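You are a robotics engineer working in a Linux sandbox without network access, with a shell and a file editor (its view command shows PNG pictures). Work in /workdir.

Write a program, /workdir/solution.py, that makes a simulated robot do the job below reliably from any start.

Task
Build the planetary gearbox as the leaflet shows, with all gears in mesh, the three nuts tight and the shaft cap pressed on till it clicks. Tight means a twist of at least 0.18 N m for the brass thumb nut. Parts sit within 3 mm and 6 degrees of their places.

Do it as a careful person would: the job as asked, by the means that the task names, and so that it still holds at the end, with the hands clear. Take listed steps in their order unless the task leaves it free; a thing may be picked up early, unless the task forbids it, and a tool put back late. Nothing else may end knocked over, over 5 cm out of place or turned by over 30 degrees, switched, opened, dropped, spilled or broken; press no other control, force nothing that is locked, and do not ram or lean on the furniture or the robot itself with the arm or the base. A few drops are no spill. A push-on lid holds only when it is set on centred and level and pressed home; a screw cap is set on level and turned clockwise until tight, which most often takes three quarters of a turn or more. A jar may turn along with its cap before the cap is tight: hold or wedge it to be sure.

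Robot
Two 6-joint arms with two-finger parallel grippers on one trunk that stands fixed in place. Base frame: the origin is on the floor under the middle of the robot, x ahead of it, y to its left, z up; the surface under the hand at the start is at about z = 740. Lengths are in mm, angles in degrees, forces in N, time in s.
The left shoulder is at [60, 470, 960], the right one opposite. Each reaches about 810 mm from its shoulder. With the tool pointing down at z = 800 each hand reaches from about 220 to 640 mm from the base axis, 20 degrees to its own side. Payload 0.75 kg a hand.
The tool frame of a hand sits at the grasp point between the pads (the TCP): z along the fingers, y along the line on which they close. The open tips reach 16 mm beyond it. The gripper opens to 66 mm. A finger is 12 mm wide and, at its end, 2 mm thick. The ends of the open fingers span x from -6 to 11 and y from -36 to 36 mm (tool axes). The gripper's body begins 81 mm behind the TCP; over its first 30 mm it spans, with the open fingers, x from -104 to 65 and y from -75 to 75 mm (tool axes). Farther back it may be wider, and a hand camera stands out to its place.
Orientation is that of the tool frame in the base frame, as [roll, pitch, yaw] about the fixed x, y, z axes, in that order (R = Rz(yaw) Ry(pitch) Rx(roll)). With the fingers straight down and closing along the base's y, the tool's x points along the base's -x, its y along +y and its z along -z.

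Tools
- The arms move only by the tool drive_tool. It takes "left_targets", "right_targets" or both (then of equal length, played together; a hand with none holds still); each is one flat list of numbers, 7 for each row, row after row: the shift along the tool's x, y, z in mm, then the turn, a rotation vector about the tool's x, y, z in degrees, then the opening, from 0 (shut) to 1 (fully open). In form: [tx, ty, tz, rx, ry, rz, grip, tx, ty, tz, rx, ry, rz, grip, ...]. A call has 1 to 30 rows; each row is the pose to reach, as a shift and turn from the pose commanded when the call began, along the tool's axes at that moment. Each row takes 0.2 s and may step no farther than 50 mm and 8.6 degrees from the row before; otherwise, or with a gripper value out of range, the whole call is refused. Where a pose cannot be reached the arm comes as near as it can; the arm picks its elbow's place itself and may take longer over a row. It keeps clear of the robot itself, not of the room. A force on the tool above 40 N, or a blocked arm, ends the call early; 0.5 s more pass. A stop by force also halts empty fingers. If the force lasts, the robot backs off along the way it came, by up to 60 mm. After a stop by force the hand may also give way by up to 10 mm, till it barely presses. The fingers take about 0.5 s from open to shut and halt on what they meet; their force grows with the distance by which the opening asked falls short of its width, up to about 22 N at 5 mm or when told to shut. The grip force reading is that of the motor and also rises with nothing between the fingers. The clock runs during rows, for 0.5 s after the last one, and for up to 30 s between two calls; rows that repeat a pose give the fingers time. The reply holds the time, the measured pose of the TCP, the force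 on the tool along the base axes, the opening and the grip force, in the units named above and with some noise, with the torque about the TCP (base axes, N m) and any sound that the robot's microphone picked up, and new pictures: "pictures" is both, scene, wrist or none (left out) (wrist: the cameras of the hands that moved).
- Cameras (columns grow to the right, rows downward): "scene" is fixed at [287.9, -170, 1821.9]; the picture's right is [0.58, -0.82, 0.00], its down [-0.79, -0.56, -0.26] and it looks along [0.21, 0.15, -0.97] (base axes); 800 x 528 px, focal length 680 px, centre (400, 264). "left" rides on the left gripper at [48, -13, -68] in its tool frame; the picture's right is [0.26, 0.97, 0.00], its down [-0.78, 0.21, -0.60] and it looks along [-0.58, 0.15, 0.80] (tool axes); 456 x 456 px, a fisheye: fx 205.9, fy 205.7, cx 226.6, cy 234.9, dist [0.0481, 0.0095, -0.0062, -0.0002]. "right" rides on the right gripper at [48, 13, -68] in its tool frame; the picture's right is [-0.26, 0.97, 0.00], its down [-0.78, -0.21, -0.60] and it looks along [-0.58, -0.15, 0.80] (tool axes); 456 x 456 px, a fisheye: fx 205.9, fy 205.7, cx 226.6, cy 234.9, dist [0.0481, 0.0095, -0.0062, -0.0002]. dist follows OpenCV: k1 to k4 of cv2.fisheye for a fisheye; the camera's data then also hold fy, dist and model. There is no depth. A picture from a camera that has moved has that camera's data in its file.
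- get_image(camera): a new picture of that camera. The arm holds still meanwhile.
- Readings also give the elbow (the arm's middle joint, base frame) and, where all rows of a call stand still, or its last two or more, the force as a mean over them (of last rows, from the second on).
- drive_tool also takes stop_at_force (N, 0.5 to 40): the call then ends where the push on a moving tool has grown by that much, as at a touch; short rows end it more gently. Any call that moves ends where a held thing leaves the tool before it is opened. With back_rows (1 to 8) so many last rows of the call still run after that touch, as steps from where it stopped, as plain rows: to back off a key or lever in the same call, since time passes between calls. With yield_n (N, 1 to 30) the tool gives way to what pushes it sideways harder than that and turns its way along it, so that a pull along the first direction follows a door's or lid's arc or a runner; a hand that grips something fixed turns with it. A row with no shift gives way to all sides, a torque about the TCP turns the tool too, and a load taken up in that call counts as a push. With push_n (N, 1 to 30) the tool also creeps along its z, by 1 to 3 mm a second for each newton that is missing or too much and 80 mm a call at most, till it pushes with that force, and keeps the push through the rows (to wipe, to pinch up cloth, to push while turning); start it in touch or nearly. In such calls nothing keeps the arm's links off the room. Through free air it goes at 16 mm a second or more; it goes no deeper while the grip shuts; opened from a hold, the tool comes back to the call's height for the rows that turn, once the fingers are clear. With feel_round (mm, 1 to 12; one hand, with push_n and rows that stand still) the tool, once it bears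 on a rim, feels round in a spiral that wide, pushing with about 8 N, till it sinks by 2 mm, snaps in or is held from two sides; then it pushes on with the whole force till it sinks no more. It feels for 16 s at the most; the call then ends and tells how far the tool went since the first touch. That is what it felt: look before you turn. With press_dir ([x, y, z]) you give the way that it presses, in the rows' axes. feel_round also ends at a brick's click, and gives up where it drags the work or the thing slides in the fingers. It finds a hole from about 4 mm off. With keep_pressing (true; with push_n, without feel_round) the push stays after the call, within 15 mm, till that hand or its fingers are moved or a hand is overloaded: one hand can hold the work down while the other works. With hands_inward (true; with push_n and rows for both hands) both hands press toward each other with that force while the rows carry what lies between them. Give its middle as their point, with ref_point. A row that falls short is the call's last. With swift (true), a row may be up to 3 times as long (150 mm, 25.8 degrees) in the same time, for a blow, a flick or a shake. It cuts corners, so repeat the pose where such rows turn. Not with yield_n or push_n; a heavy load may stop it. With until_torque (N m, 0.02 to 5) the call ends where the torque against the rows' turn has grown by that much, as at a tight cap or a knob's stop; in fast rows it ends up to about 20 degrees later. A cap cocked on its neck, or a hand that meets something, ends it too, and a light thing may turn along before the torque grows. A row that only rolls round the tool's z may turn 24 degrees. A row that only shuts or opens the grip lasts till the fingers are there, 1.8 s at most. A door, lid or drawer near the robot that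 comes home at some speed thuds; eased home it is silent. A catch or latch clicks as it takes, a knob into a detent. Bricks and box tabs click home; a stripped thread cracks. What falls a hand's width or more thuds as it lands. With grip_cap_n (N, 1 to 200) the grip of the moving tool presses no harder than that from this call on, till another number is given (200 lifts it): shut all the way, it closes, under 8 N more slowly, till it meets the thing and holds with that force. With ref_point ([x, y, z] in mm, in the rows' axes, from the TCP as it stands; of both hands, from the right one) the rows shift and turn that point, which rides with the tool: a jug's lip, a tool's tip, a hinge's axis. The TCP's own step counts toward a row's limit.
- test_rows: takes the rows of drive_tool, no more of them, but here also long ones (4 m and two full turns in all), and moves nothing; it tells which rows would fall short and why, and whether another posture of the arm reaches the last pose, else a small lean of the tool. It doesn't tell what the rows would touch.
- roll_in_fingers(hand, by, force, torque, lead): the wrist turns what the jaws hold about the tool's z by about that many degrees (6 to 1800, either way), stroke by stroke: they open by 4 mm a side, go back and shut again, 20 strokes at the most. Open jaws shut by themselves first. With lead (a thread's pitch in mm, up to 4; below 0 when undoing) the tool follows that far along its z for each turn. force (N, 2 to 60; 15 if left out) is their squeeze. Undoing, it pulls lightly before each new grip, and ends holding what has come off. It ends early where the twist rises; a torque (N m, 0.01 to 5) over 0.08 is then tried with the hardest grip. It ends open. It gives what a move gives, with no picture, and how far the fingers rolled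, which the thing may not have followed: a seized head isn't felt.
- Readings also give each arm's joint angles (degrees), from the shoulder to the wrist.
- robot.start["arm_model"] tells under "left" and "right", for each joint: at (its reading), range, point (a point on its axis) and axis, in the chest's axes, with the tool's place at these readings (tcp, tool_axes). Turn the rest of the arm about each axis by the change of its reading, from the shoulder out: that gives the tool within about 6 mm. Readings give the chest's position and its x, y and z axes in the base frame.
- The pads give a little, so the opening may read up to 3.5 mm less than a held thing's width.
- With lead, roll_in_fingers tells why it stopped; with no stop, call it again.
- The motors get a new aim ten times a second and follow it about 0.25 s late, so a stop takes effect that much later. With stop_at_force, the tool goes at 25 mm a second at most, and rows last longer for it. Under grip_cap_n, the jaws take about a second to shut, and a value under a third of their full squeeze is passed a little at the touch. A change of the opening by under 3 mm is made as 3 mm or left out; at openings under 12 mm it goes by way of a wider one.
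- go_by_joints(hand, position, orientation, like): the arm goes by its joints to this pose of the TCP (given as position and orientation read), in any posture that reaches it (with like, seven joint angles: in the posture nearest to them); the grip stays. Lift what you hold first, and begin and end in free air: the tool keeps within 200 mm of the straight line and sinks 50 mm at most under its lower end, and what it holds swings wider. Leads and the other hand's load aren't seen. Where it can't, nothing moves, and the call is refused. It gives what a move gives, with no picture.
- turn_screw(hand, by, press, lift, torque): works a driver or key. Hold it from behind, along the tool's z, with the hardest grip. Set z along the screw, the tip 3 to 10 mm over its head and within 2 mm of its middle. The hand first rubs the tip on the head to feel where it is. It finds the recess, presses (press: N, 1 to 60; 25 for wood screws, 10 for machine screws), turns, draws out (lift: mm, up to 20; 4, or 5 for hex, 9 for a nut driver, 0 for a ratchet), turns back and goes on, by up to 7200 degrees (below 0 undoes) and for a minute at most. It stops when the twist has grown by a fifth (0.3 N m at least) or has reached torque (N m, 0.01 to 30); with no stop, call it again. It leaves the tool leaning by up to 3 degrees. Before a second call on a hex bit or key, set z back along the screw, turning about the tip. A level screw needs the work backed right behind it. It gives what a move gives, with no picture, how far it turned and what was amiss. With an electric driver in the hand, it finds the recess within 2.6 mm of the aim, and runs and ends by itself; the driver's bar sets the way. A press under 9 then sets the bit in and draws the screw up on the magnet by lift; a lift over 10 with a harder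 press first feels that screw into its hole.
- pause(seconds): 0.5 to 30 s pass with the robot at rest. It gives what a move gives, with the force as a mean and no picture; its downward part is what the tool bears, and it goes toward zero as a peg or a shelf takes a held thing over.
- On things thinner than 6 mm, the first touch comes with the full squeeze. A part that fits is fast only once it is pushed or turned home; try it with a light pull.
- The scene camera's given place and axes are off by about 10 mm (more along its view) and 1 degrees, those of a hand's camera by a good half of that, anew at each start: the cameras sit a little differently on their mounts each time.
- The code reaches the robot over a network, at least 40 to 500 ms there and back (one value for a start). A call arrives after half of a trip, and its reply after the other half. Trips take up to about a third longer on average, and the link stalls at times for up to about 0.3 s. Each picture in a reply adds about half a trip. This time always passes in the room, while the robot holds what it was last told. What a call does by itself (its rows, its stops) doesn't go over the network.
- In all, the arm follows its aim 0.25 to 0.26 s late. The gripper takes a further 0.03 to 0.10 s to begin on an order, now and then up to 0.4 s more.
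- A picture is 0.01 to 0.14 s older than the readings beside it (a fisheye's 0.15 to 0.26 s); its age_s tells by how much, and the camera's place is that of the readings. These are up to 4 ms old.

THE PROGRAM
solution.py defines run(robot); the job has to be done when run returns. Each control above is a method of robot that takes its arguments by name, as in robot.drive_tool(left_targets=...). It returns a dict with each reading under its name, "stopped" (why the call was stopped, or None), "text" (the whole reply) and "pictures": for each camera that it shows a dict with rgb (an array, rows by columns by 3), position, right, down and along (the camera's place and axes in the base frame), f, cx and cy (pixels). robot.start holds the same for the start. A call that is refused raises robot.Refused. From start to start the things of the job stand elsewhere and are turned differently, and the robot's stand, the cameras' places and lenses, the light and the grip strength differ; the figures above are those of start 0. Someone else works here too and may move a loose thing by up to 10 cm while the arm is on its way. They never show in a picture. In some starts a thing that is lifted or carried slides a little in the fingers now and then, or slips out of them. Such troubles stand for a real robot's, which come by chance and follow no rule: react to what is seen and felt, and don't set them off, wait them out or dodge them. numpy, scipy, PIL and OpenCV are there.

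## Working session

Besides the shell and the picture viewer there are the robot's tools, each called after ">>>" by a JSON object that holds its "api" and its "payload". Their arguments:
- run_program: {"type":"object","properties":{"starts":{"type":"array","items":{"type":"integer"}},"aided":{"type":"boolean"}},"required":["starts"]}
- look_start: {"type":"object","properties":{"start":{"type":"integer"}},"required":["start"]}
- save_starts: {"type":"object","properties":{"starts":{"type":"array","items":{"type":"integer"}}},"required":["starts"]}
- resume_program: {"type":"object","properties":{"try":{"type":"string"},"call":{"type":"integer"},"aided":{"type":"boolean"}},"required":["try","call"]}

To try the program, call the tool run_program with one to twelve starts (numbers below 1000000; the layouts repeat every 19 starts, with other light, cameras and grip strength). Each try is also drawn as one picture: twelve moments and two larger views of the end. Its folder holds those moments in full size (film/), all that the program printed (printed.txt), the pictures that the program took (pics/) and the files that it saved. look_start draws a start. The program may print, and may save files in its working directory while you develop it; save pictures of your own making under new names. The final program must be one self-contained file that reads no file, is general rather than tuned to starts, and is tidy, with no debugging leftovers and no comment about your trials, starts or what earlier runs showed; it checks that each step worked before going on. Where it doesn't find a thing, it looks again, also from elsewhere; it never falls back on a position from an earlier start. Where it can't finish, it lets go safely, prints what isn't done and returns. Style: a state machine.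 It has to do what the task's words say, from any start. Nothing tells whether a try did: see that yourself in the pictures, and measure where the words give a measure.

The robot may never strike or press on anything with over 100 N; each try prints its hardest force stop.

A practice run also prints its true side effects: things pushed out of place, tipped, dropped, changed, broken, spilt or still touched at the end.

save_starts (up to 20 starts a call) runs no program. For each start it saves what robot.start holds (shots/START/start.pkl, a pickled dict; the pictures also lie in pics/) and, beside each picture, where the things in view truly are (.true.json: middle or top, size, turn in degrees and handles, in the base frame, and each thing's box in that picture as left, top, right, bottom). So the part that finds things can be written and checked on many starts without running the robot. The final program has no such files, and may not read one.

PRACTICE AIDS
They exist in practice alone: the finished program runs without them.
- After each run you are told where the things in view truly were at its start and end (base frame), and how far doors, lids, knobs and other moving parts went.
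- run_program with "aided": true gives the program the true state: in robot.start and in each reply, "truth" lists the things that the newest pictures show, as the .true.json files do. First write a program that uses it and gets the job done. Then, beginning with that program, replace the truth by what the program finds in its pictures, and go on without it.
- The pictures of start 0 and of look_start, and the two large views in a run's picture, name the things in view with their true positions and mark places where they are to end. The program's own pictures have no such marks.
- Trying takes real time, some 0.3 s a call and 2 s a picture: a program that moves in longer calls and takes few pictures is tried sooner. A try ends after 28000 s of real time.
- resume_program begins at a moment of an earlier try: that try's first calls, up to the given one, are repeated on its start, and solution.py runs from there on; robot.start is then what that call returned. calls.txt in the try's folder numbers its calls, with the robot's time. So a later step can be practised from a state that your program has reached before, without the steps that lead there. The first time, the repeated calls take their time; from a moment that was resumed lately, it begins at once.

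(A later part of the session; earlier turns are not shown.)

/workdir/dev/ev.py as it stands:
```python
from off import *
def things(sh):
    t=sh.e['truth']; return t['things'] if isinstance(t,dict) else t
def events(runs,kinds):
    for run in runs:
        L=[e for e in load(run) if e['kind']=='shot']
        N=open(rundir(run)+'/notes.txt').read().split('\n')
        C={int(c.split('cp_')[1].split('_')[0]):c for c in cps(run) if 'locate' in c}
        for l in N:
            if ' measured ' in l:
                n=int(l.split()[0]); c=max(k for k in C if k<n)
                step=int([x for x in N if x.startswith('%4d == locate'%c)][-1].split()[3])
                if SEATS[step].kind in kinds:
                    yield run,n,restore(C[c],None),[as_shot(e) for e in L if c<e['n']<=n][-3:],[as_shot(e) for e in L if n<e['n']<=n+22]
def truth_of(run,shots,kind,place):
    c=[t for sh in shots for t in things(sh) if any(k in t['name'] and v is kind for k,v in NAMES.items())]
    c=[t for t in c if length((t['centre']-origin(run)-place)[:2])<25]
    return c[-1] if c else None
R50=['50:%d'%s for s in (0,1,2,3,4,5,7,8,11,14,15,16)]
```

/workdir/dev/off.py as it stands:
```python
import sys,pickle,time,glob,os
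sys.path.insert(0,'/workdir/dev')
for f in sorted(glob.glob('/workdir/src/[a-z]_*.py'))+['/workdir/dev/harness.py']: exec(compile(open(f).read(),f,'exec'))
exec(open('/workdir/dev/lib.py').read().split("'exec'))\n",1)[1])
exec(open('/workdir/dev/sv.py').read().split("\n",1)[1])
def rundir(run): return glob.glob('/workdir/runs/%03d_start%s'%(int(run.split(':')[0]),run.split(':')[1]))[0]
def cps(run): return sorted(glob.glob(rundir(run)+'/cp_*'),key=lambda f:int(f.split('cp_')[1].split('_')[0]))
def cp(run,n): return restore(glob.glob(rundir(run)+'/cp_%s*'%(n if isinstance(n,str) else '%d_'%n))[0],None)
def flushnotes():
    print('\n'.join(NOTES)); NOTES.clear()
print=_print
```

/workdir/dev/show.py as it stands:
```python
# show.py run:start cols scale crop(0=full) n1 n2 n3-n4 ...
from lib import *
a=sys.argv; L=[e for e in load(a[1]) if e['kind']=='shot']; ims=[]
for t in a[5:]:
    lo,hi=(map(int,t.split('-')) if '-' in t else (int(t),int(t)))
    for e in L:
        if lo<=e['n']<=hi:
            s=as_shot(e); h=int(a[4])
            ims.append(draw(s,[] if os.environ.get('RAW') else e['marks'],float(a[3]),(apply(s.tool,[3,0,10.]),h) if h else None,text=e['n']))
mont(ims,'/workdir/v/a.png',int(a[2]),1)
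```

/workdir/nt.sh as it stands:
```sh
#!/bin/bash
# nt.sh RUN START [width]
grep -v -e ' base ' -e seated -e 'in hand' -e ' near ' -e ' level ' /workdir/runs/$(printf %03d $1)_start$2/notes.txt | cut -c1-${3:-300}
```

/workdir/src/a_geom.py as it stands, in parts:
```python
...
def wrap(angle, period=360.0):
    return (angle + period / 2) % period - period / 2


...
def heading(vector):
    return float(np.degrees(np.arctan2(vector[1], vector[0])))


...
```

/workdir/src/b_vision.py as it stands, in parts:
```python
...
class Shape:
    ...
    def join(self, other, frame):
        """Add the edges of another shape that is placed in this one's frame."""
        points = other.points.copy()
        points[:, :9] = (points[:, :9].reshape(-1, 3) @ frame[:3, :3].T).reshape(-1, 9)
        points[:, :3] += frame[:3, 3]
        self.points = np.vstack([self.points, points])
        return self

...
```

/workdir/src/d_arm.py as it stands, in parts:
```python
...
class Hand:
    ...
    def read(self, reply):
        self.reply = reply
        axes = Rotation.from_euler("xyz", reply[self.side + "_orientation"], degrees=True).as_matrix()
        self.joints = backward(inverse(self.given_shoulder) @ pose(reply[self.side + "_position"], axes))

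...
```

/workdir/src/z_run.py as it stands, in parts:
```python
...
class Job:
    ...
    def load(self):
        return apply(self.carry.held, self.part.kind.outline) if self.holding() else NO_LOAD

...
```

```bash
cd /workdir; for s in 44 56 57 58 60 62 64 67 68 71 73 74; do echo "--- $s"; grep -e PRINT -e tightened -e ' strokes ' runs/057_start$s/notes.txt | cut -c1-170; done
```

```text
--- 44
   0 PRINT dowel: row 1 steps farther than a row can; nothing moved
   3 PRINT dowel: stopped in row 4 (left hand): the force on the tool passed its limit at 40 N (the readings are from after the stop)
   6 PRINT dowel: stopped in row 3 (left hand): the force on the tool passed its limit at 40 N (the readings are from after the stop)
   9 PRINT dowel: stopped in row 5 (left hand): the force on the tool passed its limit at 43 N (the readings are from after the stop)
 551 PRINT ring gear: stopped in row 7 (left hand): the force on the tool passed its limit at 40 N (the readings are from after the stop)
 552 PRINT ring gear: stopped in row 2 (left hand): the arm was blocked (forearm on something outside)
 553 PRINT ring gear: stopped in row 2 (left hand): the arm was blocked (forearm on something outside)
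 554 PRINT ring gear: stopped in row 2 (left hand): the arm was blocked (forearm on something outside)
 555 PRINT ring gear: stopped in row 2 (left hand): the arm was blocked (forearm on something outside)
 556 PRINT ring gear: stopped in row 2 (left hand): the arm was blocked (forearm on something outside)
 557 PRINT ring gear: stopped in row 2 (left hand): the arm was blocked (forearm on something outside)
--- 56
 541 PRINT cover: stopped in row 5 (right hand): the held thing left the tool
 626   strokes left 12.12 37 46.0 [ -35.   44.   76.  -23.   26. -150.] holder [ -1. -74.  -0.] [30. 58. 60. 44. 53. 91.]
 788   tightened -1.01 True
 829   strokes left 12.31 33 46.0 [-59.  49.  63.  34.  58.  96.] holder [ -2. -76.   0.] [29. 57. 63. 50. 52. 85.]
 991   tightened -0.59 False
 994   strokes left 12.34 33 46.0 [-59.  48.  67.  35.  55.  96.] holder [ -7. -77.  -0.] [29. 56. 65. 51. 52. 84.]
1023 PRINT nut: stopped in row 5 (left hand): the held thing left the tool
1029   strokes left 12.37 33 46.0 [-59.  49.  65.  35.  57.  95.] holder [ -9. -77.  -0.] [29. 56. 65. 51. 52. 84.]
1056 PRINT nut: stopped in row 5 (left hand): the held thing left the tool
1062   strokes left 12.38 33 46.0 [-59.  49.  65.  35.  57.  95.] holder [-10. -78.  -0.] [29. 56. 66. 51. 52. 83.]
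1116 PRINT nut: stopped in row 5 (left hand): the held thing left the tool
1122 PRINT nut: the base is not in sight
1123 PRINT nut: the base is not in sight
1124   strokes left 12.39 33 46.0 [-59.  48.  67.  35.  56.  94.] holder [-13. -77.  -0.] [29. 55. 67. 51. 51. 83.]
1164 PRINT nut: the fingers missed the nut
1170   strokes left 12.44 33 46.0 [-60.  49.  65.  35.  58.  93.] holder [-15. -78.   0.] [30. 55. 67. 51. 51. 83.]
1210 PRINT nut: stopped in row 5 (left hand): the held thing left the tool
--- 57
 611   strokes left 12.41 37 46.0 [ -37.   45.   74.  -10.   27. -156.] holder [ -1. -73.  -0.] [30. 58. 62. 49. 52. 85.]
 772   tightened -0.52 True
 814   strokes left 12.5 33 46.0 [-61.  51.  60.  39.  62. 101.] holder [ -1. -76.   0.] [29. 57. 63. 49. 52. 85.]
 977   tightened 0.05 True
1012   strokes right 15.0 33 46.0 [  42.   46.   70.  -10.   30. -162.] holder [-36.  66.   0.] [-29.  54.  74. -57.  54. -68.]
1138 PRINT nut: stopped in row 5 (right hand): the held thing left the tool
1144   strokes right 15.09 33 46.0 [  42.   47.   69.  -10.   30. -162.] holder [-34.  67.   0.] [-29.  54.  73. -57.  54. -68.]
1212 PRINT nut: stopped in row 23 (right hand): the held thing left the tool
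1218   strokes right 13.96 33 46.0 [ 31.  58.  46.  33.  63. 104.] holder [-56.  52.   0.] [-32.  53.  75. -58.  53. -66.]
1262 PRINT nut: stopped in row 5 (right hand): the held thing left the tool
1267   strokes right 14.63 33 46.0 [  43.   39.   85.  -14.   22. -158.] holder [-54.  50.  -0.] [-32.  54.  74. -57.  53. -67.]
1269 PRINT nut: it is not seen on its stud
1273   strokes right 14.67 33 46.0 [  43.   39.   85.  -14.   22. -158.] holder [-55.  50.   0.] [-32.  54.  74. -57.  53. -67.]
1275 PRINT nut: it is not seen on its stud
1279   strokes right 14.68 33 46.0 [  43.   39.   85.  -14.   22. -157.] holder [-55.  50.  -0.] [-32.  54.  75. -58.  53. -67.]
1281 PRINT nut: it is not seen on its stud
1285   strokes right 14.66 33 46.0 [  42.   39.   85.  -14.   22. -158.] holder [-55.  49.   0.] [-32.  54.  74. -57.  53. -67.]
1287 PRINT nut: it is not seen on its stud
--- 58
 618   strokes left 18.66 41 38.0 [ -33.   49.   67.  -16.   23. -162.] holder [  1. -75.   0.] [28. 57. 66. 63. 36. 88.]
 809   tightened -1.09 False
 811   strokes left 18.7 41 38.0 [ -32.   49.   68.  -21.   22. -155.] holder [  0. -73.   0.] [28. 57. 66. 63. 36. 89.]
 917   tightened -1.4 False
 919   strokes left 18.58 41 38.0 [ -32.   49.   68.  -21.   22. -155.] holder [ -1. -71.  -0.] [29. 57. 66. 63. 36. 89.]
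1025   tightened -1.28 False
1064   strokes right 13.3 37 46.0 [  50.   46.   71.  -12.   27. -161.] holder [-8. 81.  0.] [-24.  61.  55. -50.  55. -88.]
1226   tightened 1.25 True
1257   strokes right 15.1 41 38.0 [ 28.  63.  39.  40.  57. 109.] holder [-10.  82.   0.] [-24.  60.  56. -50.  55. -87.]
1448   tightened -0.74 False
1450   strokes right 16.76 44 38.0 [  39.   52.   65.  -14.   20. -161.] holder [-12.  84.  -0.] [-24.  60.  57. -51.  54. -86.]
1559   tightened -0.54 True
1600 PRINT crank: the base is not where it was
1602 PRINT crank: the base is not where it was
1692 PRINT Unsure: nut 1 was not felt to reach 0.18 N m
1692 PRINT The gearbox is built.
--- 60
 443 PRINT planet gear: it has shifted in the fingers
 443 PRINT planet gear: it cannot be seated as it is held
 639   strokes left 12.85 37 46.0 [ -34.   44.   75.  -23.   27. -154.] holder [-66. -38.  -0.] [38. 48. 82. 57. 34. 93.]
 797   tightened -0.48 True
 829   strokes right 13.44 33 46.0 [  53.   42.   77.  -13.   31. -157.] holder [-18.  73.   0.] [-25.  54.  72. -61.  53. -76.]
 998   tightened 1.12 True
1036   strokes right 12.69 37 46.0 [ 30.  58.  47.  36.  67. 102.] holder [-60.  59.   0.] [-53.  44.  91.  61.  32.  80.]
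1196   tightened -1.12 True
1202 PRINT crank: it has been moved
1237 PRINT crank: stopped in row 3 (right hand): the held thing left the tool
1259 PRINT crank: it is not above its seat
1281 PRINT crank: it cannot be seated as it is held
1368 PRINT crank: it does not go in
1377 PRINT crank: it had to be laid down once more
1483 PRINT The gearbox is built.
--- 62
 581 PRINT planet gear: it does not go in
 772   strokes left 13.88 33 46.0 [-40.  50.  61.  33.  67.  86.] holder [-13. -71.  -0.] [ 38.  62.  55.  57.  39. 100.]
 936   tightened 0.13 True
 971   strokes left 14.19 28 46.0 [-51.  36.  87.  31.  51.  93.] holder [-15. -67.   0.] [ 39.  63.  54.  57.  39. 101.]
1131   tightened 0.43 True
1199   strokes right 23.4 50 30.0 [ 37.  68.  33.  48.  48. 117.] holder [-65.  64.  -0.] [-20.  40.  99. -65.  45. -62.]
1478   tightened -0.35 True
1530 PRINT crank: the fingers do not get down beside it
1552 PRINT crank: it cannot be seated as it is held
1643 PRINT The gearbox is built.
--- 64
 680   strokes left 13.78 33 46.0 [-42.  50.  62.  37.  65.  86.] holder [-14. -74.  -0.] [39. 62. 56. 54. 39. 97.]
 844   tightened 0.2 True
 885   strokes left 14.37 28 46.0 [-53.  37.  85.  34.  53.  91.] holder [-11. -68.   0.] [39. 64. 53. 53. 40. 99.]
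1045   tightened 0.27 True
1053 PRINT nut: its edges do not show clearly
1119   strokes right 24.95 50 22.0 [ 39.  64.  42.  44.  39. 116.] holder [-12.  86.  -0.] [-15.  45.  92. -67.  48. -57.]
1412   tightened -0.42 True
1535 PRINT The gearbox is built.
--- 67
 669   strokes left 13.66 37 46.0 [ -36.   45.   74.  -13.   27. -159.] holder [  1. -77.   0.] [28. 59. 63. 55. 55. 76.]
 838   tightened -0.72 True
 901   strokes right 13.44 33 46.0 [  54.   41.   79.  -16.   29. -158.] holder [-9. 77.  0.] [-26.  56.  70. -59.  54. -73.]
1067   tightened 0.79 False
1070   strokes right 13.29 33 46.0 [  54.   42.   80.  -17.   28. -158.] holder [-8. 75.  0.] [-26.  56.  69. -59.  54. -73.]
1188   tightened 0.75 False
1191   strokes right 13.27 33 46.0 [  54.   41.   80.  -17.   28. -158.] holder [-7. 73.  0.] [-26.  56.  68. -58.  54. -74.]
1309   tightened 0.73 False
1347   strokes right 13.79 37 46.0 [  42.   45.   73.  -16.   26. -161.] holder [-8. 72. -0.] [-26.  56.  68. -58.  54. -73.]
1511   tightened 0.23 False
1514   strokes right 13.15 33 46.0 [ 31.  58.  47.  31.  64. 103.] holder [-6. 71.  0.] [-27.  56.  66. -54.  54. -78.]
1613   tightened -0.47 True
1735 PRINT Unsure: nut 2 was not felt to reach 0.18 N m
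1735 PRINT The gearbox is built.
--- 68
 459 PRINT ring gear: it is not between the fingers
 641   strokes left 15.0 33 46.0 [-42.  51.  60.  35.  66.  87.] holder [ -1. -75.  -0.] [ 39.  63.  55.  54.  36. 103.]
 780 PRINT nut: stopped in row 29 (left hand): the held thing left the tool
 786   strokes left 14.92 33 46.0 [-41.  51.  62.  35.  65.  86.] holder [-26. -68.  -0.] [41. 60. 60. 57. 35. 99.]
 854 PRINT nut: the fingers missed the nut
 860   strokes left 14.72 33 46.0 [-41.  50.  63.  35.  65.  85.] holder [-25. -67.  -0.] [41. 61. 59. 57. 35. 99.]
 974   tightened 0.97 True
1005   strokes left 15.53 28 46.0 [-53.  37.  84.  32.  54.  88.] holder [-14. -68.  -0.] [ 40.  62.  56.  55.  36. 102.]
1174   tightened 0.13 False
1177   strokes left 15.39 28 46.0 [-53.  37.  85.  33.  53.  88.] holder [ -3. -68.  -0.] [ 40.  64.  52.  53.  37. 105.]
1281   tightened 0.48 False
1284   strokes left 15.19 28 46.0 [-52.  37.  86.  33.  53.  87.] holder [ -5. -67.  -0.] [ 40.  64.  53.  53.  37. 104.]
1381   tightened 0.24 False
1441   strokes right 22.31 47 30.0 [  49.   57.   55.  -12.   18. -161.] holder [-20.  83.  -0.] [-17.  43.  94. -61.  44. -63.]
1675   tightened 0.04 False
1678   strokes right 20.92 47 30.0 [  49.   57.   57.  -13.   17. -161.] holder [-24.  85.   0.] [-17.  42.  95. -62.  43. -62.]
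1816   tightened -0.12 True
1864 PRINT crank: the base is not where it was
2015 PRINT Unsure: nut 2 was not felt to reach 0.18 N m
2015 PRINT The gearbox is built.
--- 71
 632   strokes left 13.75 33 46.0 [-42.  51.  60.  37.  67.  88.] holder [-13. -75.  -0.] [38. 62. 56. 57. 39. 97.]
 799   tightened 0.14 False
 802   strokes left 13.76 33 46.0 [-41.  50.  63.  37.  65.  88.] holder [-12. -71.  -0.] [38. 63. 55. 57. 39. 98.]
 903   tightened -0.15 True
 936   strokes left 13.98 28 46.0 [-52.  36.  86.  35.  51.  94.] holder [  0. -70.   0.] [ 42.  60.  60.  43.  25. 125.]
1097   tightened 0.21 True
1165   strokes right 22.51 50 30.0 [ 37.  67.  36.  48.  47. 113.] holder [-12.  81.  -0.] [-16.  46.  91. -66.  49. -58.]
1400   tightened -0.28 True
1523 PRINT The gearbox is built.
--- 73
 348 PRINT planet gear: it has been moved
 470 PRINT planet gear: it does not sit right
 654 PRINT planet gear: it does not go in
 874   strokes left 14.01 33 46.0 [-41.  52.  58.  34.  68.  87.] holder [-10. -76.  -0.] [38. 62. 57. 59. 38. 93.]
1037   tightened 0.52 True
1071   strokes left 14.14 28 46.0 [-52.  37.  85.  32.  52.  93.] holder [ -9. -72.   0.] [38. 62. 55. 58. 39. 94.]
1192 PRINT nut: stopped in row 5 (left hand): the held thing left the tool
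1198   strokes left 14.3 28 46.0 [-52.  38.  85.  32.  52.  91.] holder [ -9. -71.  -0.] [38. 63. 55. 58. 39. 94.]
1301   tightened 0.36 True
1361   strokes right 22.11 50 30.0 [ 36.  67.  37.  50.  46. 109.] holder [ 3. 84.  0.] [-14.  47.  89. -69.  49. -59.]
1595   tightened -0.63 True
1630 PRINT crank: the base is not where it was
1632 PRINT crank: the base is not where it was
1633 PRINT crank: the base is not in sight
1710 PRINT The gearbox is built.
--- 74
 180 PRINT bearing: it does not sit right
 187 PRINT bearing: the fingers have not got it
 230 PRINT bearing: it does not sit right
 267 PRINT bearing: it does not sit right
 310 PRINT bearing: it does not sit right
 338 PRINT bearing: it does not sit right
 376 PRINT bearing: it does not sit right
 419 PRINT bearing: it does not sit right
 461 PRINT bearing: it does not sit right
```

```bash
cd /workdir/dev && cat > q.py <<'E'
from ev import *
import re
run='57:64'
L=load(run)
S=[e for e in L if e['kind']=='shot']
print([t for t in (S[-1]['truth']['things'] if isinstance(S[-1]['truth'],dict) else S[-1]['truth']) if 'nut' in t['name']][:1], S[-1]['truth'].keys() if isinstance(S[-1]['truth'],dict) else '')
for f in cps(run):
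    n=int(f.split('cp_')[1].split('_')[0])
    if n>640 and n<1450: print(os.path.basename(f), round(os.path.getmtime(f)-os.path.getmtime(cps(run)[0])), end='; ')
C=[e for e in L if e['kind']=='call']
print()
for a,b in zip(C[700:712],C[701:713]): print(b['n'],len(b['k'].get('left_targets',[]))//7,round(b['r']['t']-a['r']['t'],2),b['k'].get('pictures'))
for a,b in zip(C[825:830],C[826:831]): print(b['n'],len(b['k'].get('left_targets',[]))//7,round(b['r']['t']-a['r']['t'],2),b['k'].get('pictures'))
E
python3 q.py; cd ..; grep -n -e ' stroke ' -e ' nut \[' -e dry -e tightened -e ' stop ' -e touched runs/057_start64/notes.txt | sed -n 1,105p | cut -d: -f2- | cut -c1-130 | awk 'NR<14 || NR%4==0 || NR>72'
```

```text
[{'name': 'brass thumb nut', 'centre': [442.0, 124.0, 809.0], 'size': [26.0, 26.0, 14.0], 'yaw': -165.0, 'tilt': 0, 'foot_top_z': [802.0, 816.0]}] 
cp_646_check.pkl 1122; cp_649_locate.pkl 1127; cp_649_choose.pkl 1127; cp_664_hover.pkl 1146; cp_677_check.pkl 1160; cp_680_tighten.pkl 1163; cp_847_choose.pkl 2674; cp_847_locate.pkl 2674; cp_865_hover.pkl 2693; cp_882_check.pkl 2721; cp_885_tighten.pkl 2726; cp_1048_locate.pkl 4090; cp_1048_choose.pkl 4089; cp_1053_search.pkl 4104; cp_1057_locate.pkl 4114; cp_1080_locate.pkl 4151; cp_1101_hover.pkl 4175; cp_1116_check.pkl 4192; cp_1119_tighten.pkl 4195; cp_1414_locate.pkl 6208; cp_1414_choose.pkl 6208; cp_1443_locate.pkl 6249; 
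702 6 1.7 None
703 5 1.8 None
704 6 1.9 None
705 5 1.8 None
706 6 1.9 None
707 5 1.8 None
708 6 1.9 None
709 5 1.8 None
710 10 2.7 wrist
711 5 1.9 None
712 6 1.9 None
713 5 2.0 None
827 29 6.6 None
828 6 2.0 None
829 29 6.7 None
830 6 1.9 None
831 29 6.6 None
 682   nut [36.65 64.87 63.55] 0.98 92
 688   touched 1.52 3.6
 690   nut [37.05 64.4  63.64] 1.0 94
 696   dry [-1.23  1.44 -0.75] [-1.31  4.13 -1.19] [ 0.86 -1.01  0.53] [ 0.92 -2.89  0.84]
 698   dry [-1.65  1.86 -3.36] [-0.09  0.98 -1.81] [ 2.01 -2.31  2.88] [ 0.98 -3.57  2.1 ]
 700   dry [-0.27  0.02  2.22] [-0.49  1.06 -0.88] [ 2.2  -2.33  1.33] [ 1.32 -4.31  2.71]
 702   dry [0.09 0.56 0.84] [-1.18 -0.45  0.48] [ 2.14 -2.72  0.74] [ 2.14 -4.    2.38]
 703   stroke [0.1 0.6 0.8] [ 0.   0.7 -0. ] 24.8 0.06 20.0 [ 2.1 -2.7  0.7] [ 2.1 -4.   2.4]
 705   stroke [-1.  -0.3 -2. ] [-1.3  0.9 -2.3] 24.8 0.06 19.4 [ 2.4 -2.6  1.3] [ 2.1 -4.   2.4]
 707   stroke [ 1.  -1.3  0.6] [0.4 0.6 0.2] 24.6 0.03 16.4 [ 2.1 -2.2  1.1] [ 2.1 -4.   2.4]
 709   stroke [-0.  -0.7  0.9] [-0.3  0.6 -0.1] 24.6 0.06 19.3 [ 2.1 -2.   0.9] [ 2.1 -4.   2.4]
 710   nut [37.54 64.77 62.79] 0.94 88
 711   stroke [-0.2  0.2 -1.4] [-0.3  0.8 -1.6] 24.5 0.05 16.6 [ 2.2 -2.1  1.3] [ 2.1 -4.   2.4]
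 717   stroke [1.2 0.  1. ] [0.9 0.7 0.4] 24.3 0.05 18.1 [ 1.9 -2.2  0.6] [ 2.1 -4.   2.4]
 723   stroke [ 0.5  0.  -1.1] [ 0.1  0.8 -1.7] 24.3 0.08 19.6 [ 2.1 -2.2  1.6] [ 2.1 -4.   2.4]
 729   stroke [1.5 0.9 2.3] [ 1.6 -0.1  0.8] 24.6 0.06 19.6 [ 1.7 -2.3  0.8] [ 2.1 -4.   2.4]
 735   stroke [ 0.6  0.  -0.3] [ 0.6  0.2 -0.5] 24.6 0.08 18.3 [ 1.7 -2.   1.1] [ 2.1 -4.   2.4]
 742   nut [37.59 65.68 60.9 ] 0.97 91
 749   stroke [-1.5  0.6 -2.4] [-1.6  1.6 -2.8] 24.3 0.13 16.4 [ 1.6 -1.8  1.5] [ 2.1 -4.   2.4]
 755   stroke [-0.5 -1.1  2.5] [-1.   0.4  1.8] 24.6 0.1 16.2 [ 1.4 -1.4  0.6] [ 2.1 -4.   2.4]
 761   stroke [-0.5  1.1 -1.5] [-0.3  0.9 -1.8] 24.8 0.08 17.1 [ 1.4 -1.8  0.9] [ 2.1 -4.   2.4]
 767   stroke [-1.2  1.5 -2.3] [-1.8  2.2 -2.2] 24.5 0.08 15.6 [ 1.8 -2.1  1.8] [ 2.1 -4.   2.4]
 774   nut [36.54 68.25 59.4 ] 0.98 92
 781   stroke [ 0.1  0.  -0.1] [-0.3  0.8 -0.9] 24.6 0.11 20.1 [ 2.  -1.7  1.8] [ 2.1 -4.   2.4]
 787   stroke [-1.1  0.3  0.1] [-1.1  0.9 -0.7] 24.8 0.09 19.8 [ 2.1 -2.1  1.9] [ 2.1 -4.   2.4]
 793   stroke [-0.5  0.3  0.1] [-0.8  1.  -0.9] 24.5 0.07 16.2 [ 2.  -1.9  1.8] [ 2.1 -4.   2.4]
 799   stroke [-1.   1.8  0. ] [-0.8  1.3 -0.4] 24.5 0.08 17.2 [ 2.1 -2.4  1.8] [ 2.1 -4.   2.4]
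 806   nut [35.5  70.52 57.45] 0.96 90
 807   stroke [ 0.4 -0.4 -0.2] [4.5 0.2 0.2] 24.2 0.32 18.8 [ 2.1 -2.3  2.1] [ 2.1 -4.   2.4]
 809   stroke [ 0.4 -0.8  1.6] [4.2 0.  1.2] 24.0 0.34 17.4 [ 2.  -2.1  1.7] [ 2.1 -4.   2.4]
 811   stroke [0.3 0.1 2. ] [ 4.4 -0.2  1.7] 24.0 0.26 17.7 [ 1.9 -2.1  1.1] [ 2.1 -4.   2.4]
 813   stroke [ 1.  -1.1  1.3] [ 5.1 -0.2 -0.1] 24.2 0.29 18.5 [ 1.6 -1.8  0.7] [ 2.1 -4.   2.4]
 814   nut [34.87 70.74 57.6 ] 0.95 89
 815   stroke [-0.2  1.2 -2.4] [ 0.5  0.6 -2.3] 24.8 0.18 20.2 [ 1.6 -2.1  1.4] [ 2.1 -4.   2.4]
 817   stroke [ 1.7 -1.9  2.3] [ 4.1 -0.2  1.7] 24.3 0.22 19.5 [ 1.1 -1.6  0.7] [ 2.1 -4.   2.4]
 819   stroke [-0.9  1.  -0.2] [-0.1  0.8 -1.1] 24.8 0.24 20.8 [ 1.4 -1.9  0.8] [ 2.1 -4.   2.4]
 821   stroke [ 0.4 -1.1  1.7] [0.5 0.7 0.6] 24.8 0.26 20.0 [ 1.3 -1.5  0.3] [ 2.1 -4.   2.4]
 823   stroke [-0.5  0.7  0.8] [3.8 0.6 0.7] 24.5 0.29 19.3 [ 1.4 -1.8  0.1] [ 2.1 -4.   2.4]
 825   stroke [ 0.1  0.4 -0.3] [ 0.9  1.  -1.5] 24.8 0.31 19.5 [ 1.4 -1.9  0.1] [ 2.1 -4.   2.4]
 827   stroke [-0.5 -0.3 -2. ] [ 0.1  1.3 -2.1] 24.8 0.33 16.5 [ 1.5 -1.8  0.7] [ 2.1 -4.   2.4]
 829   stroke [-0.6  1.3  1. ] [ 1.1  1.3 -0.3] 24.8 0.35 17.1 [ 1.7 -2.2  0.4] [ 2.1 -4.   2.4]
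 831   stroke [ 1.9 -1.1  2.6] [1.4 1.  0.7] 24.6 0.34 16.7 [ 1.1 -1.8 -0.4] [ 2.1 -4.   2.4]
 833   stroke [-1.2  1.1 -3. ] [-0.1  1.8 -2.7] 24.6 0.36 19.1 [ 1.5 -2.2  0.5] [ 2.1 -4.   2.4]
 835   stroke [-0.4 -0.3 -1.3] [-0.   1.6 -1.7] 24.6 0.35 19.1 [ 1.6 -2.1  0.9] [ 2.1 -4.   2.4]
 837   stroke [0.1 1.5 1. ] [0.8 1.6 0.2] 24.6 0.34 19.8 [ 1.6 -2.5  0.6] [ 2.1 -4.   2.4]
 839   stop stopped in row 16 (left hand): the torque grew by the amount asked
 844   tightened 0.2 True
 887   nut [-74.5    5.45  63.51] 0.99 93
 892   touched 1.2 3.8
 894   nut [-74.69   5.38  63.72] 1.0 94
 899   dry [-1.26 -0.35 -0.98] [ 0.31  1.16 -1.1 ] [0.88 0.24 0.69] [-0.22 -0.81  0.77]
 901   dry [ 1.86 -1.77  1.38] [ 0.41  0.85 -0.7 ] [-0.42  1.48 -0.28] [-0.51 -1.4   1.26]
 903   dry [-0.9   0.24 -0.99] [0.37 0.09 0.59] [0.22 1.31 0.41] [-0.77 -1.47  0.84]
 904   stroke [-0.9  0.2 -1. ] [-0.8  1.  -1.1] 24.5 0.05 17.9 [0.2 1.3 0.4] [-0.8 -1.5  0.8]
 906   stroke [-0.   1.1  0.1] [-0.   0.7 -0.1] 24.5 0.06 20.1 [0.2 1.  0.4] [-0.8 -1.5  0.8]
 908   stroke [-0.7  0.2 -1.7] [-0.6  1.1 -0.8] 24.3 0.04 17.4 [0.4 0.9 0.9] [-0.8 -1.5  0.8]
 910   stroke [0.8 0.2 2.6] [0.3 0.4 1.5] 24.5 0.02 16.8 [0.2 0.9 0.1] [-0.8 -1.5  0.8]
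 911   nut [-74.83   5.66  63.5 ] 0.9 85
 912   stroke [-0.4  0.2 -1.5] [ 0.1  0.8 -1.3] 24.5 0.02 16.1 [0.3 0.8 0.6] [-0.8 -1.5  0.8]
 914   stroke [-0.1 -1.8  1.2] [0.1 0.4 0.7] 24.5 0.08 19.8 [0.4 1.4 0.2] [-0.8 -1.5  0.8]
 916   stroke [0.9 0.3 2.2] [0.6 0.3 0.7] 24.6 0.09 19.1 [ 0.1  1.3 -0.5] [-0.8 -1.5  0.8]
```

```bash
cd /workdir/dev && cat > tn.py <<'E'
from ev import *
import re,sys
def nut_tracks(run):
    L=load(run); N=open(rundir(run)+'/notes.txt').read().split('\n')
    T=[(int(l.split()[0]),int(l.split()[3])) for l in N if '== tighten' in l]
    A={int(l.split()[3]):int(l.split()[0]) for l in N if '== advance' in l}
    tw=[(int(l.split()[0]),float(l.split(']')[2].split()[1]),float(l.split(']')[2].split()[0])) for l in N if ' stroke [' in l]
    rows={e['n']:len(e['k'].get('left_targets',e['k'].get('right_targets',[])))//7 for e in L if e['kind']=='call'}
    out={}
    for step in (13,14,15):
        ts=[n for n,s in T if s==step]
        if not ts: continue
        lo,hi=ts[0],A.get(step,99999)+8
        tr=[]
        for e in L:
            if e['kind']=='shot' and lo<e['n']<=hi:
                th=things(e) if not isinstance(e['truth'],(list,dict)) else (e['truth']['things'] if isinstance(e['truth'],dict) else e['truth'])
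                cov=[t for t in th if 'cover' in t['name']]; sun=[t for t in th if 'sun' in t['name']]
                if not cov or not sun: continue
                c=np.array(sun[0]['centre'][:2]); ang=(60,180,300)[step-13]
                nuts=[t for t in th if 'nut' in t['name'] and t['centre'][2]>800 and abs(wrap(heading(np.array(t['centre'][:2])-c)-ang,360))<40]
                if nuts: tr.append((e['n'],nuts[0]['yaw']-cov[0]['yaw'],nuts[0]['centre'][2],cov[0]['yaw'],c))
        out[step]=tr,[(n,t,g,rows[n]) for n,t,g in tw if lo<n<=hi]
    return out
if __name__=='__main__':
  for run in sys.argv[1:]:
    for step,(tr,tw) in nut_tracks(run).items():
        print(run,step,'base turned',tr[-1][3]-tr[0][3],'moved',(tr[-1][4]-tr[0][4]))
        s=''
        for a,b in zip(tr,tr[1:]):
            k=[x for x in tw if a[0]<x[0]<=b[0]]
            if not k: continue
            d=(a[1]-b[1]+20)%360-20
            if d>150 and k[-1][1]<.2 and b[2]>809: s+='%d '%d; continue
            s+='| %d° z%d %s'%(d,b[2],' '.join(('%d' if x[3]<20 else 's%d')%round(100*x[1]) for x in k))+' '
        print('   ',s)
E
python3 tn.py 57:58 57:64 57:67 57:68 57:56 57:57
```

```text
57:58 13 base turned 0.0 moved [-2.  6.]
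    | 135° z814 3 11 12 9 | 134° z814 4 0 6 7 | 135° z814 7 6 2 3 | 135° z813 9 10 15 12 | 135° z813 -1 5 9 14 | 135° z813 4 9 11 4 | 135° z812 7 5 3 5 | 134° z812 2 5 9 12 | 135° z812 6 6 2 4 | 135° z811 10 12 9 4 | 134° z811 3 3 11 7 | 135° z810 6 5 15 6 | 134° z810 8 5 11 2 | 131° z810 5 0 13 2 | 135° z809 5 6 10 1 | 117° z809 4 2 12 22 | 5° z809 28 20 16 20 | 10° z809 s21 s19 s21 s10 s10 s18 s16 s21 s9 s14 s17 s20 s23 s18 s12 | 1° z809 14 22 11 18 | 0° z809 13 11 21 17 | 1° z809 16 15 15 21 | -1° z809 21 18 17 19 | 2° z809 18 21 18 17 | 0° z809 24 21 17 18 | 4° z809 26 21 s23 s17 s26 s29 s20 s26 s31 s17 s28 s24 s24 s26 s25 s23 s20 | 1° z809 23 20 15 21 | 0° z809 21 23 20 24 | 0° z809 23 20 22 20 | 0° z809 23 20 15 23 | 0° z809 20 16 18 20 | 1° z809 20 23 22 17 | 2° z809 17 16 s19 s18 s21 s16 s25 s13 s22 s23 s8 s19 s13 s18 s16 s6 s7 
57:58 14 base turned -4.0 moved [-8.  2.]
    164 166 163 163 165 164 166 167 165 165 166 | 164° z809 4 4 4 4 | 160° z809 9 2 8 27 | 5° z809 18 17 23 19 | 10° z809 s19 s21 s7 s17 s12 s17 s8 s18 s25 s14 s18 s25 s25 Traceback (most recent call last):
  File "/workdir/dev/tn.py", line 28, in <module>
    print(run,step,'base turned',tr[-1][3]-tr[0][3],'moved',(tr[-1][4]-tr[0][4]))
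                                 ~~^^^^
IndexError: list index out of range
```

```bash
cd /workdir/dev && sed -i "s/        print(run,step,'base turned'/        if not tr: continue\n        print(run,step,'base turned'/; s/if d>150 and k\[-1\]\[1\]<.2 and b\[2\]>809/if d>85 and k[-1][1]<.2 and b[2]>809/; s/ang=(60,180,300)\[step-13\]/ang=(60,180,300)[step-13]+wrap(cov[0]['yaw']+90,120)/" tn.py && python3 tn.py 57:58 57:64 57:67 57:68 57:56 57:57 57:71 | cut -c1-900
```

```text
57:58 13 base turned 0.0 moved [-2.  6.]
    135 134 135 135 135 135 135 134 135 135 134 135 134 131 | 135° z809 5 6 10 1 | 117° z809 4 2 12 22 | 5° z809 28 20 16 20 | 10° z809 s21 s19 s21 s10 s10 s18 s16 s21 s9 s14 s17 s20 s23 s18 s12 | 1° z809 14 22 11 18 | 0° z809 13 11 21 17 | 1° z809 16 15 15 21 | -1° z809 21 18 17 19 | 2° z809 18 21 18 17 | 0° z809 24 21 17 18 | 4° z809 26 21 s23 s17 s26 s29 s20 s26 s31 s17 s28 s24 s24 s26 s25 s23 s20 | 1° z809 23 20 15 21 | 0° z809 21 23 20 24 | 0° z809 23 20 22 20 | 0° z809 23 20 15 23 | 0° z809 20 16 18 20 | 1° z809 20 23 22 17 | 2° z809 17 16 s19 s18 s21 s16 s25 s13 s22 s23 s8 s19 s13 s18 s16 s6 s7 
57:58 14 base turned -4.0 moved [-8.  2.]
    164 166 163 163 165 164 166 167 165 165 166 | 164° z809 4 4 4 4 | 160° z809 9 2 8 27 | 5° z809 18 17 23 19 | 10° z809 s19 s21 s7 s17 s12 s17 s8 s18 s25 s14 s18 s25 s25 
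57:64 13 base turned 1.0 moved [2. 6.]
    167 168 167 168 166 166 168 167 167 167 167 | 168° z809 8 7 9 6 | 143° z809 8 9 18 21 | 3° z809 32 34 26 29 | 11° z809 s18 s22 s24 s26 s29 s31 s33 s35 s34 s36 s35 s34 
57:64 14 base turned -3.0 moved [-2.  3.]
    167 170 167 171 168 171 172 168 170 169 174 | 166° z809 8 2 6 5 | 124° z809 5 4 27 17 | 2° z809 30 19 15 27 | 12° z809 s10 s7 s18 s15 s23 s26 s34 s5 s28 s8 s20 s18 
57:67 13 base turned 2.0 moved [-4.  3.]
    168 166 171 164 167 169 167 167 166 171 164 | 168° z809 10 9 7 3 | 132° z809 13 8 19 16 | 5° z809 20 16 22 22 | 10° z809 s22 s22 s14 s24 s23 s22 s29 s21 s25 s27 s26 s30 s29 s19 
57:67 14 base turned -4.0 moved [-3. -5.]
    165 170 164 167 166 165 167 166 168 166 165 | 168° z809 13 7 7 5 | 143° z809 6 2 8 21 | 3° z809 20 21 21 23 | 11° z809 s18 s20 s16 s17 s20 s20 s18 s22 s23 s19 s23 s27 s25 s24 s27 | 1° z809 27 26 24 31 | 0° z809 19 22 24 24 | 1° z809 26 23 24 21 | 0° z809 25 30 22 25 | 1° z809 26 26 22 31 | 0° z809 31 27 27 28 | 1° z809 25 22 26 23 | 0° z809 29 18 23 30 | 3° z809 s28 s23 s23 s26 s26 s24 s27 s25 s24 s26 s23 s25 s23 s17 s20 | 1° z809 11 18 9 16 | 0° z809 16 16 15 20 | 0° z809 18 12 19 22 | 0° z809 19 16 15 17 | 0° z809 11 15 14 18 | 1° z809 16 16 15 16 | 0° z809 13 16 16 15 | 0° z809 18 14 17 16 | 2° z809 s21 s19 s19 s19 s16 s15 s16 s12 s16 s17 s20 s18 s16 s17 s13 
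57:68 13 base turned 2.0 moved [-2.  8.]
    167 166 165 168 166 166 169 165 167 167 167 | 166° z809 12 8 7 8 | 158° z809 5 8 7 28 | 4° z809 24 29 25 27 | 5° z809 s31 s16 s16 s21 | 1° z809 23 23 20 15 | 0° z809 16 18 19 19 | 1° z809 17 16 20 20 | 1° z809 19 20 19 16 | 0° z809 18 18 16 15 | 1° z809 -2 | 0° z809 15 14 20 17 | 0° z809 17 18 10 17 | 1° z809 5 13 17 16 | 0° z809 16 13 16 13 | 1° z809 16 14 9 14 | 0° z809 17 15 14 13 | 7° z809 16 14 s18 s19 s18 s29 s20 s26 s20 s28 s29 s28 s22 s26 s25 s27 
57:68 14 base turned -6.0 moved [1. 2.]
    168 169 170 168 168 167 171 168 168 166 171 | 165° z809 8 5 10 11 | 125° z809 7 8 18 21 | 3° z809 18 26 16 17 | 11° z809 s12 s13 s18 s22 s17 s13 s18 s22 s15 s18 s20 s12 s12 s10 s15 | 1° z809 18 16 18 15 | 1° z809 10 13 16 16 | 0° z809 10 17 17 17 | 1° z809 18 12 21 22 | 0° z809 20 22 19 23 | 1° z809 4 27 24 18 | 3° z809 17 18 s17 s21 s22 s22 s26 s24 s24 s22 s22 s24 s20 s33 s22 s24 s21 | 1° z809 30 24 38 34 | 0° z809 27 25 32 31 | 1° z809 35 31 27 31 | 0° z809 33 24 28 30 | 0° z809 30 25 30 27 | 2° z809 33 32 s28 s19 s26 s25 s28 s25 s25 s25 s23 s28 s18 s22 s31 s28 s28 
57:56 13 base turned -2.0 moved [ 0. -2.]
    166 169 164 167 167 169 165 166 169 164 168 | 167° z809 9 1 5 6 | 162° z809 9 9 11 10 | 17° z809 21 33 36 37 | 10° z809 s31 s25 s28 s23 s28 s26 s19 s20 s17 s23 s14 s5 
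57:56 14 base turned -7.0 moved [-5. -3.]
    171 174 167 170 165 177 168 170 171 169 170 | 166° z809 1 6 3 8 | 105° z809 0 12 33 23 | 11° z809 s16 s26 s20 s31 s28 s22 s16 s27 s23 s21 s17 s19 s21 s3 s13 | 1° z809 20 16 22 | 0° z809 10 | 0° z809 3 6 11 4 | 1° z809 16 10 5 9 | 0° z809 3 10 6 12 | 0° z809 16 14 16 9 | 1° z809 16 13 19 7 | 1° z809 6 6 17 11 | -1° z809 3 | 0° z809 20 16 18 21 | 1° z809 14 24 14 16 
57:57 13 base turned -1.0 moved [-1. -2.]
    167 167 167 168 170 166 167 167 169 166 168 | 169° z809 7 5 2 9 | 140° z809 9 9 19 32 | 2° z809 35 31 30 31 | 12° z809 s28 s18 s27 s17 s35 s30 s38 s31 s24 s27 s34 s33 
57:57 14 base turned -3.0 moved [0. 0.]
    170 176 172 167 171 167 172 168 174 171 171 | 170° z809 4 6 3 5 | 102° z809 0 8 26 16 | 1° z809 26 21 25 15 | 13° z809 s20 s17 s25 s26 s27 s28 s29 s27 s22 s27 s33 s25 
57:57 15 base turned -10.0 moved [ -8. -11.]
    165 166 166 164 167 165 166 166 166 169 164 | 166° z809 5 12 8 4 | 156° z809 3 6 4 20 | 4° z809 25 | 2° z809 29 27 34 27 | 0° z809 22 24 33 29 | 2° z809 36 32 41 44 | 2° z809 46 39 40 46 | 7° z809 s46 s42 s40 s38 s39 s41 s39 s33 | 1° z809 24 27 38 40 | 0° z809 25 18 29 31 | 1° z809 32 27 30 20 
57:71 13 base turned 1.0 moved [-1.  6.]
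    168 166 167 168 166 166 166 168 164 166 168 | 165° z809 7 2 4 8 | 146° z809 12 10 7 24 | 3° z809 38 34 32 31 | 11° z809 s40 s30 s34 s35 s26 s33 s33 s32 s29 s27 s30 s24 s33 s23 s22 | 1° z809 24 20 26 32 | 0° z809 17 27 12 17 | 1° z809 25 26 24 17 | 0° z809 27 26 21 18 | 0° z809 17 16 15 22 | 0° z809 18 16 23 24 | 5° z809 27 19 s18 s20 s15 s13 s15 s20 s23 s21 s12 s18 s19 s18 s23 
57:71 14 base turned -3.0 moved [0. 1.]
    167 173 168 170 165 168 169 171 166 169 170 | 173° z809 4 2 4 10 | 117° z809 11 9 23 27 | 3° z809 31 27 20 15 | 10° z809 s12 s22 s12 s27 s11 s13 s24 s16 s17 s24 s15 s11 
57:71 15 base turned 0.0 moved [0. 0.]
    
```

```bash
cd /workdir && ./nt.sh 57 74 200 | sed -n '/== choose 3/,$p' | grep -e result -e lowered -e carry -e '!!' -e measured -e sighted | head -32; grep -e 'seated dowel' runs/057_start74/notes.txt | head -20; cd dev; python3 show.py 57:74 3 4 90 228-230 265-267
```

```text
 152   sighted 0.56 [-16.  210.   -1.5]
 152   measured [-16.55 209.72   3.94] lean 0.0 yaw -0.05 0.74 300
 152   carry left 3.81  [-0.  1. 15.] lean 33 width 22 [-19.  37. 101. -56.  29. -85.] [ -42.   52.   67.  -19.   28. -153.]
 175   lowered to 1.7 owed 1.5: 6.8(0.3 0.7) 6.7(0.7 0.9) 6.3(0.8 0.7) 5.4(-0.4 -0.9) 5.4(0.3 -0.5) 6.2(0.4 0.8) 6.4(0.1 1.2) 4.5(0.3 1.2) 4.6(-1.6 1.3) 1.7(-0.3 -0.3)
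 180   result [ 0.01 -0.42  0.99] lean 12.45 yaw 6.68 0.8 300
 180 !! it does not sit right
 181   carry right 5.21  [-1.  1. 15.] lean 33 width 22 [ 39.  56.  65.  52.  29. 115.] [ 43.  57.  56.  15.  37. 155.]
 187 !! the fingers have not got it
 192   result [ 0.15 -0.03 -0.43] lean 0.1 yaw 6.68 0.73 302
 196   sighted 0.53 [-16.  268.   -1.5]
 196   measured [-16.99 270.01   3.44] lean 0.0 yaw -0.13 0.69 275
 196   carry left 2.99  [36. -0. 26.] lean 33 width 22 [-11.  35. 105. -58.  32. -76.] [ -40.   57.   54.  -18.   36. -153.]
 225   lowered to 4.3 owed 4.8: 21.3(-0.4 0.1) 21.4(-0.8 0.4) 18.2(0.8 -0.0) 14.8(1.5 -0.6) 15.5(-0.5 0.7) J 13.0(1.4 -0.3) 11.4(-0.1 0.1) 11.8(-1.1 0.3) J 9.6(0.5 -0.2) 7.8(0.7 -0.4) J 8.3(0.6 0.7) J
 230   result [ 0.06  0.02 -0.01] lean 14.6 yaw 11.0 0.8 258
 230 !! it does not sit right
 230   carry left 4.36  [35.  1. 25.] lean 44 width 22 [ -39.   59.   51.  -21.   39. -132.] [ -33.   60.   53.  -49.   42. -105.]
 262   lowered to 3.0 owed 3.0: 19.5(-0.8 0.2) 19.1(-0.9 -0.0) 18.8(0.4 -0.1) 16.0(1.5 -0.8) 14.2(0.2 0.3) 12.7(0.0 0.2) 12.3(-0.2 0.6) J 11.6(-1.0 0.0) J 11.5(-0.4 -0.2) J 10.5(0.4 -0.3) J 10.5(-0.6 
 267   result [-0.02 -0.47  0.61] lean 14.43 yaw 3.91 0.78 270
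 267 !! it does not sit right
 267   carry left 3.98  [36.  1. 25.] lean 44 width 22 [ -39.   59.   50.  -19.   40. -137.] [ -33.   61.   51.  -49.   45. -104.]
 305   lowered to 4.1 owed 4.8: 16.3(2.6 -0.8) 16.2(0.0 0.0) 12.6(-0.2 -0.1) 12.3(-1.3 0.0) J 11.7(-0.2 -0.0) J 11.0(0.6 -0.6) J 10.8(-0.4 -0.5) J 8.9(0.7 -0.6) 8.7(0.3 -0.4) J 8.1(-0.2 -0.3) J 7.1(-0
 310   result [0.1  0.07 0.52] lean 15.38 yaw -8.06 0.81 267
 310 !! it does not sit right
 310   carry left 4.46  [35.  1. 25.] lean 44 width 22 [ -39.   59.   51.  -19.   40. -135.] [ -33.   60.   53.  -49.   42. -105.]
 333   lowered to 3.0 owed 1.5: 19.5(0.2 0.2) 17.7(0.6 -0.2) 17.5(0.6 -0.1) 15.8(0.5 -0.3) 13.0(0.2 -0.5) 11.1(0.3 -0.7) 10.2(0.0 -0.6) J 7.9(-0.1 -0.1) 5.6(0.5 -0.3) 3.0(0.7 -0.5)
 338   result [ 0.21 -0.39  0.88] lean 15.06 yaw -16.5 0.81 268
 338 !! it does not sit right
 338   carry left 3.95  [35.  1. 25.] lean 44 width 22 [ -39.   60.   48.  -19.   43. -138.] [ -33.   61.   52.  -49.   44. -104.]
 371   lowered to 2.6 owed 2.3: 22.1(-1.6 0.2) 22.3(-2.3 0.5) 22.0(-1.2 -0.1) 20.2(0.2 -0.5) 18.6(2.3 -0.3) 17.8(1.0 -0.2) 15.8(0.9 -0.6) 15.4(-0.9 0.8) 14.5(-1.1 1.0) J 11.8(0.6 -1.1) 11.7(0.4 -1.1) 
 376   result [ 0.19 -0.47  0.24] lean 14.52 yaw -28.19 0.81 295
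 376 !! it does not sit right
 376   carry left 4.04  [35.  1. 25.] lean 44 width 22 [ -39.   60.   49.  -21.   43. -135.] [ -33.   60.   54.  -49.   42. -105.]
  69   seated dowel [-0. -0.  0.] 1.0 64
  81   seated dowel [-0.   -0.26  0.08] 1.0 32
 111   seated dowel [-0.   -0.03 -0.25] 0.84 81
 111   seated dowel [-0.  0.  0.] 1.0 64
 123   seated dowel [ 0.    0.14 -0.43] 1.0 32
 123   seated dowel [0. 0. 0.] 0.0 0
 149   seated dowel [-0.   -0.22  0.21] 0.88 46
 149   seated dowel [-0.   -0.34 -0.6 ] 0.91 58
 149   seated dowel [-0. -0.  0.] 1.0 64
 161   seated dowel [-0.    0.01  0.27] 1.0 32
 161   seated dowel [-0.    0.29  0.13] 0.85 23
 161   seated dowel [ 0.   -0.03  0.08] 1.0 32
 192   seated dowel [-0.    0.33 -0.25] 0.8 77
 192   seated dowel [-0.   -0.15 -0.12] 0.76 73
 192   seated dowel [ 0.    0.17 -0.16] 0.69 66
 204   seated dowel [-0.    0.    0.37] 1.0 32
 204   seated dowel [-0.    0.67  0.12] 1.0 9
 204   seated dowel [-0.    0.24  0.23] 1.0 32
 237   seated dowel [ 0.    0.11 -0.08] 1.0 32
 237   seated dowel [0. 0. 0.] 0.0 0
```

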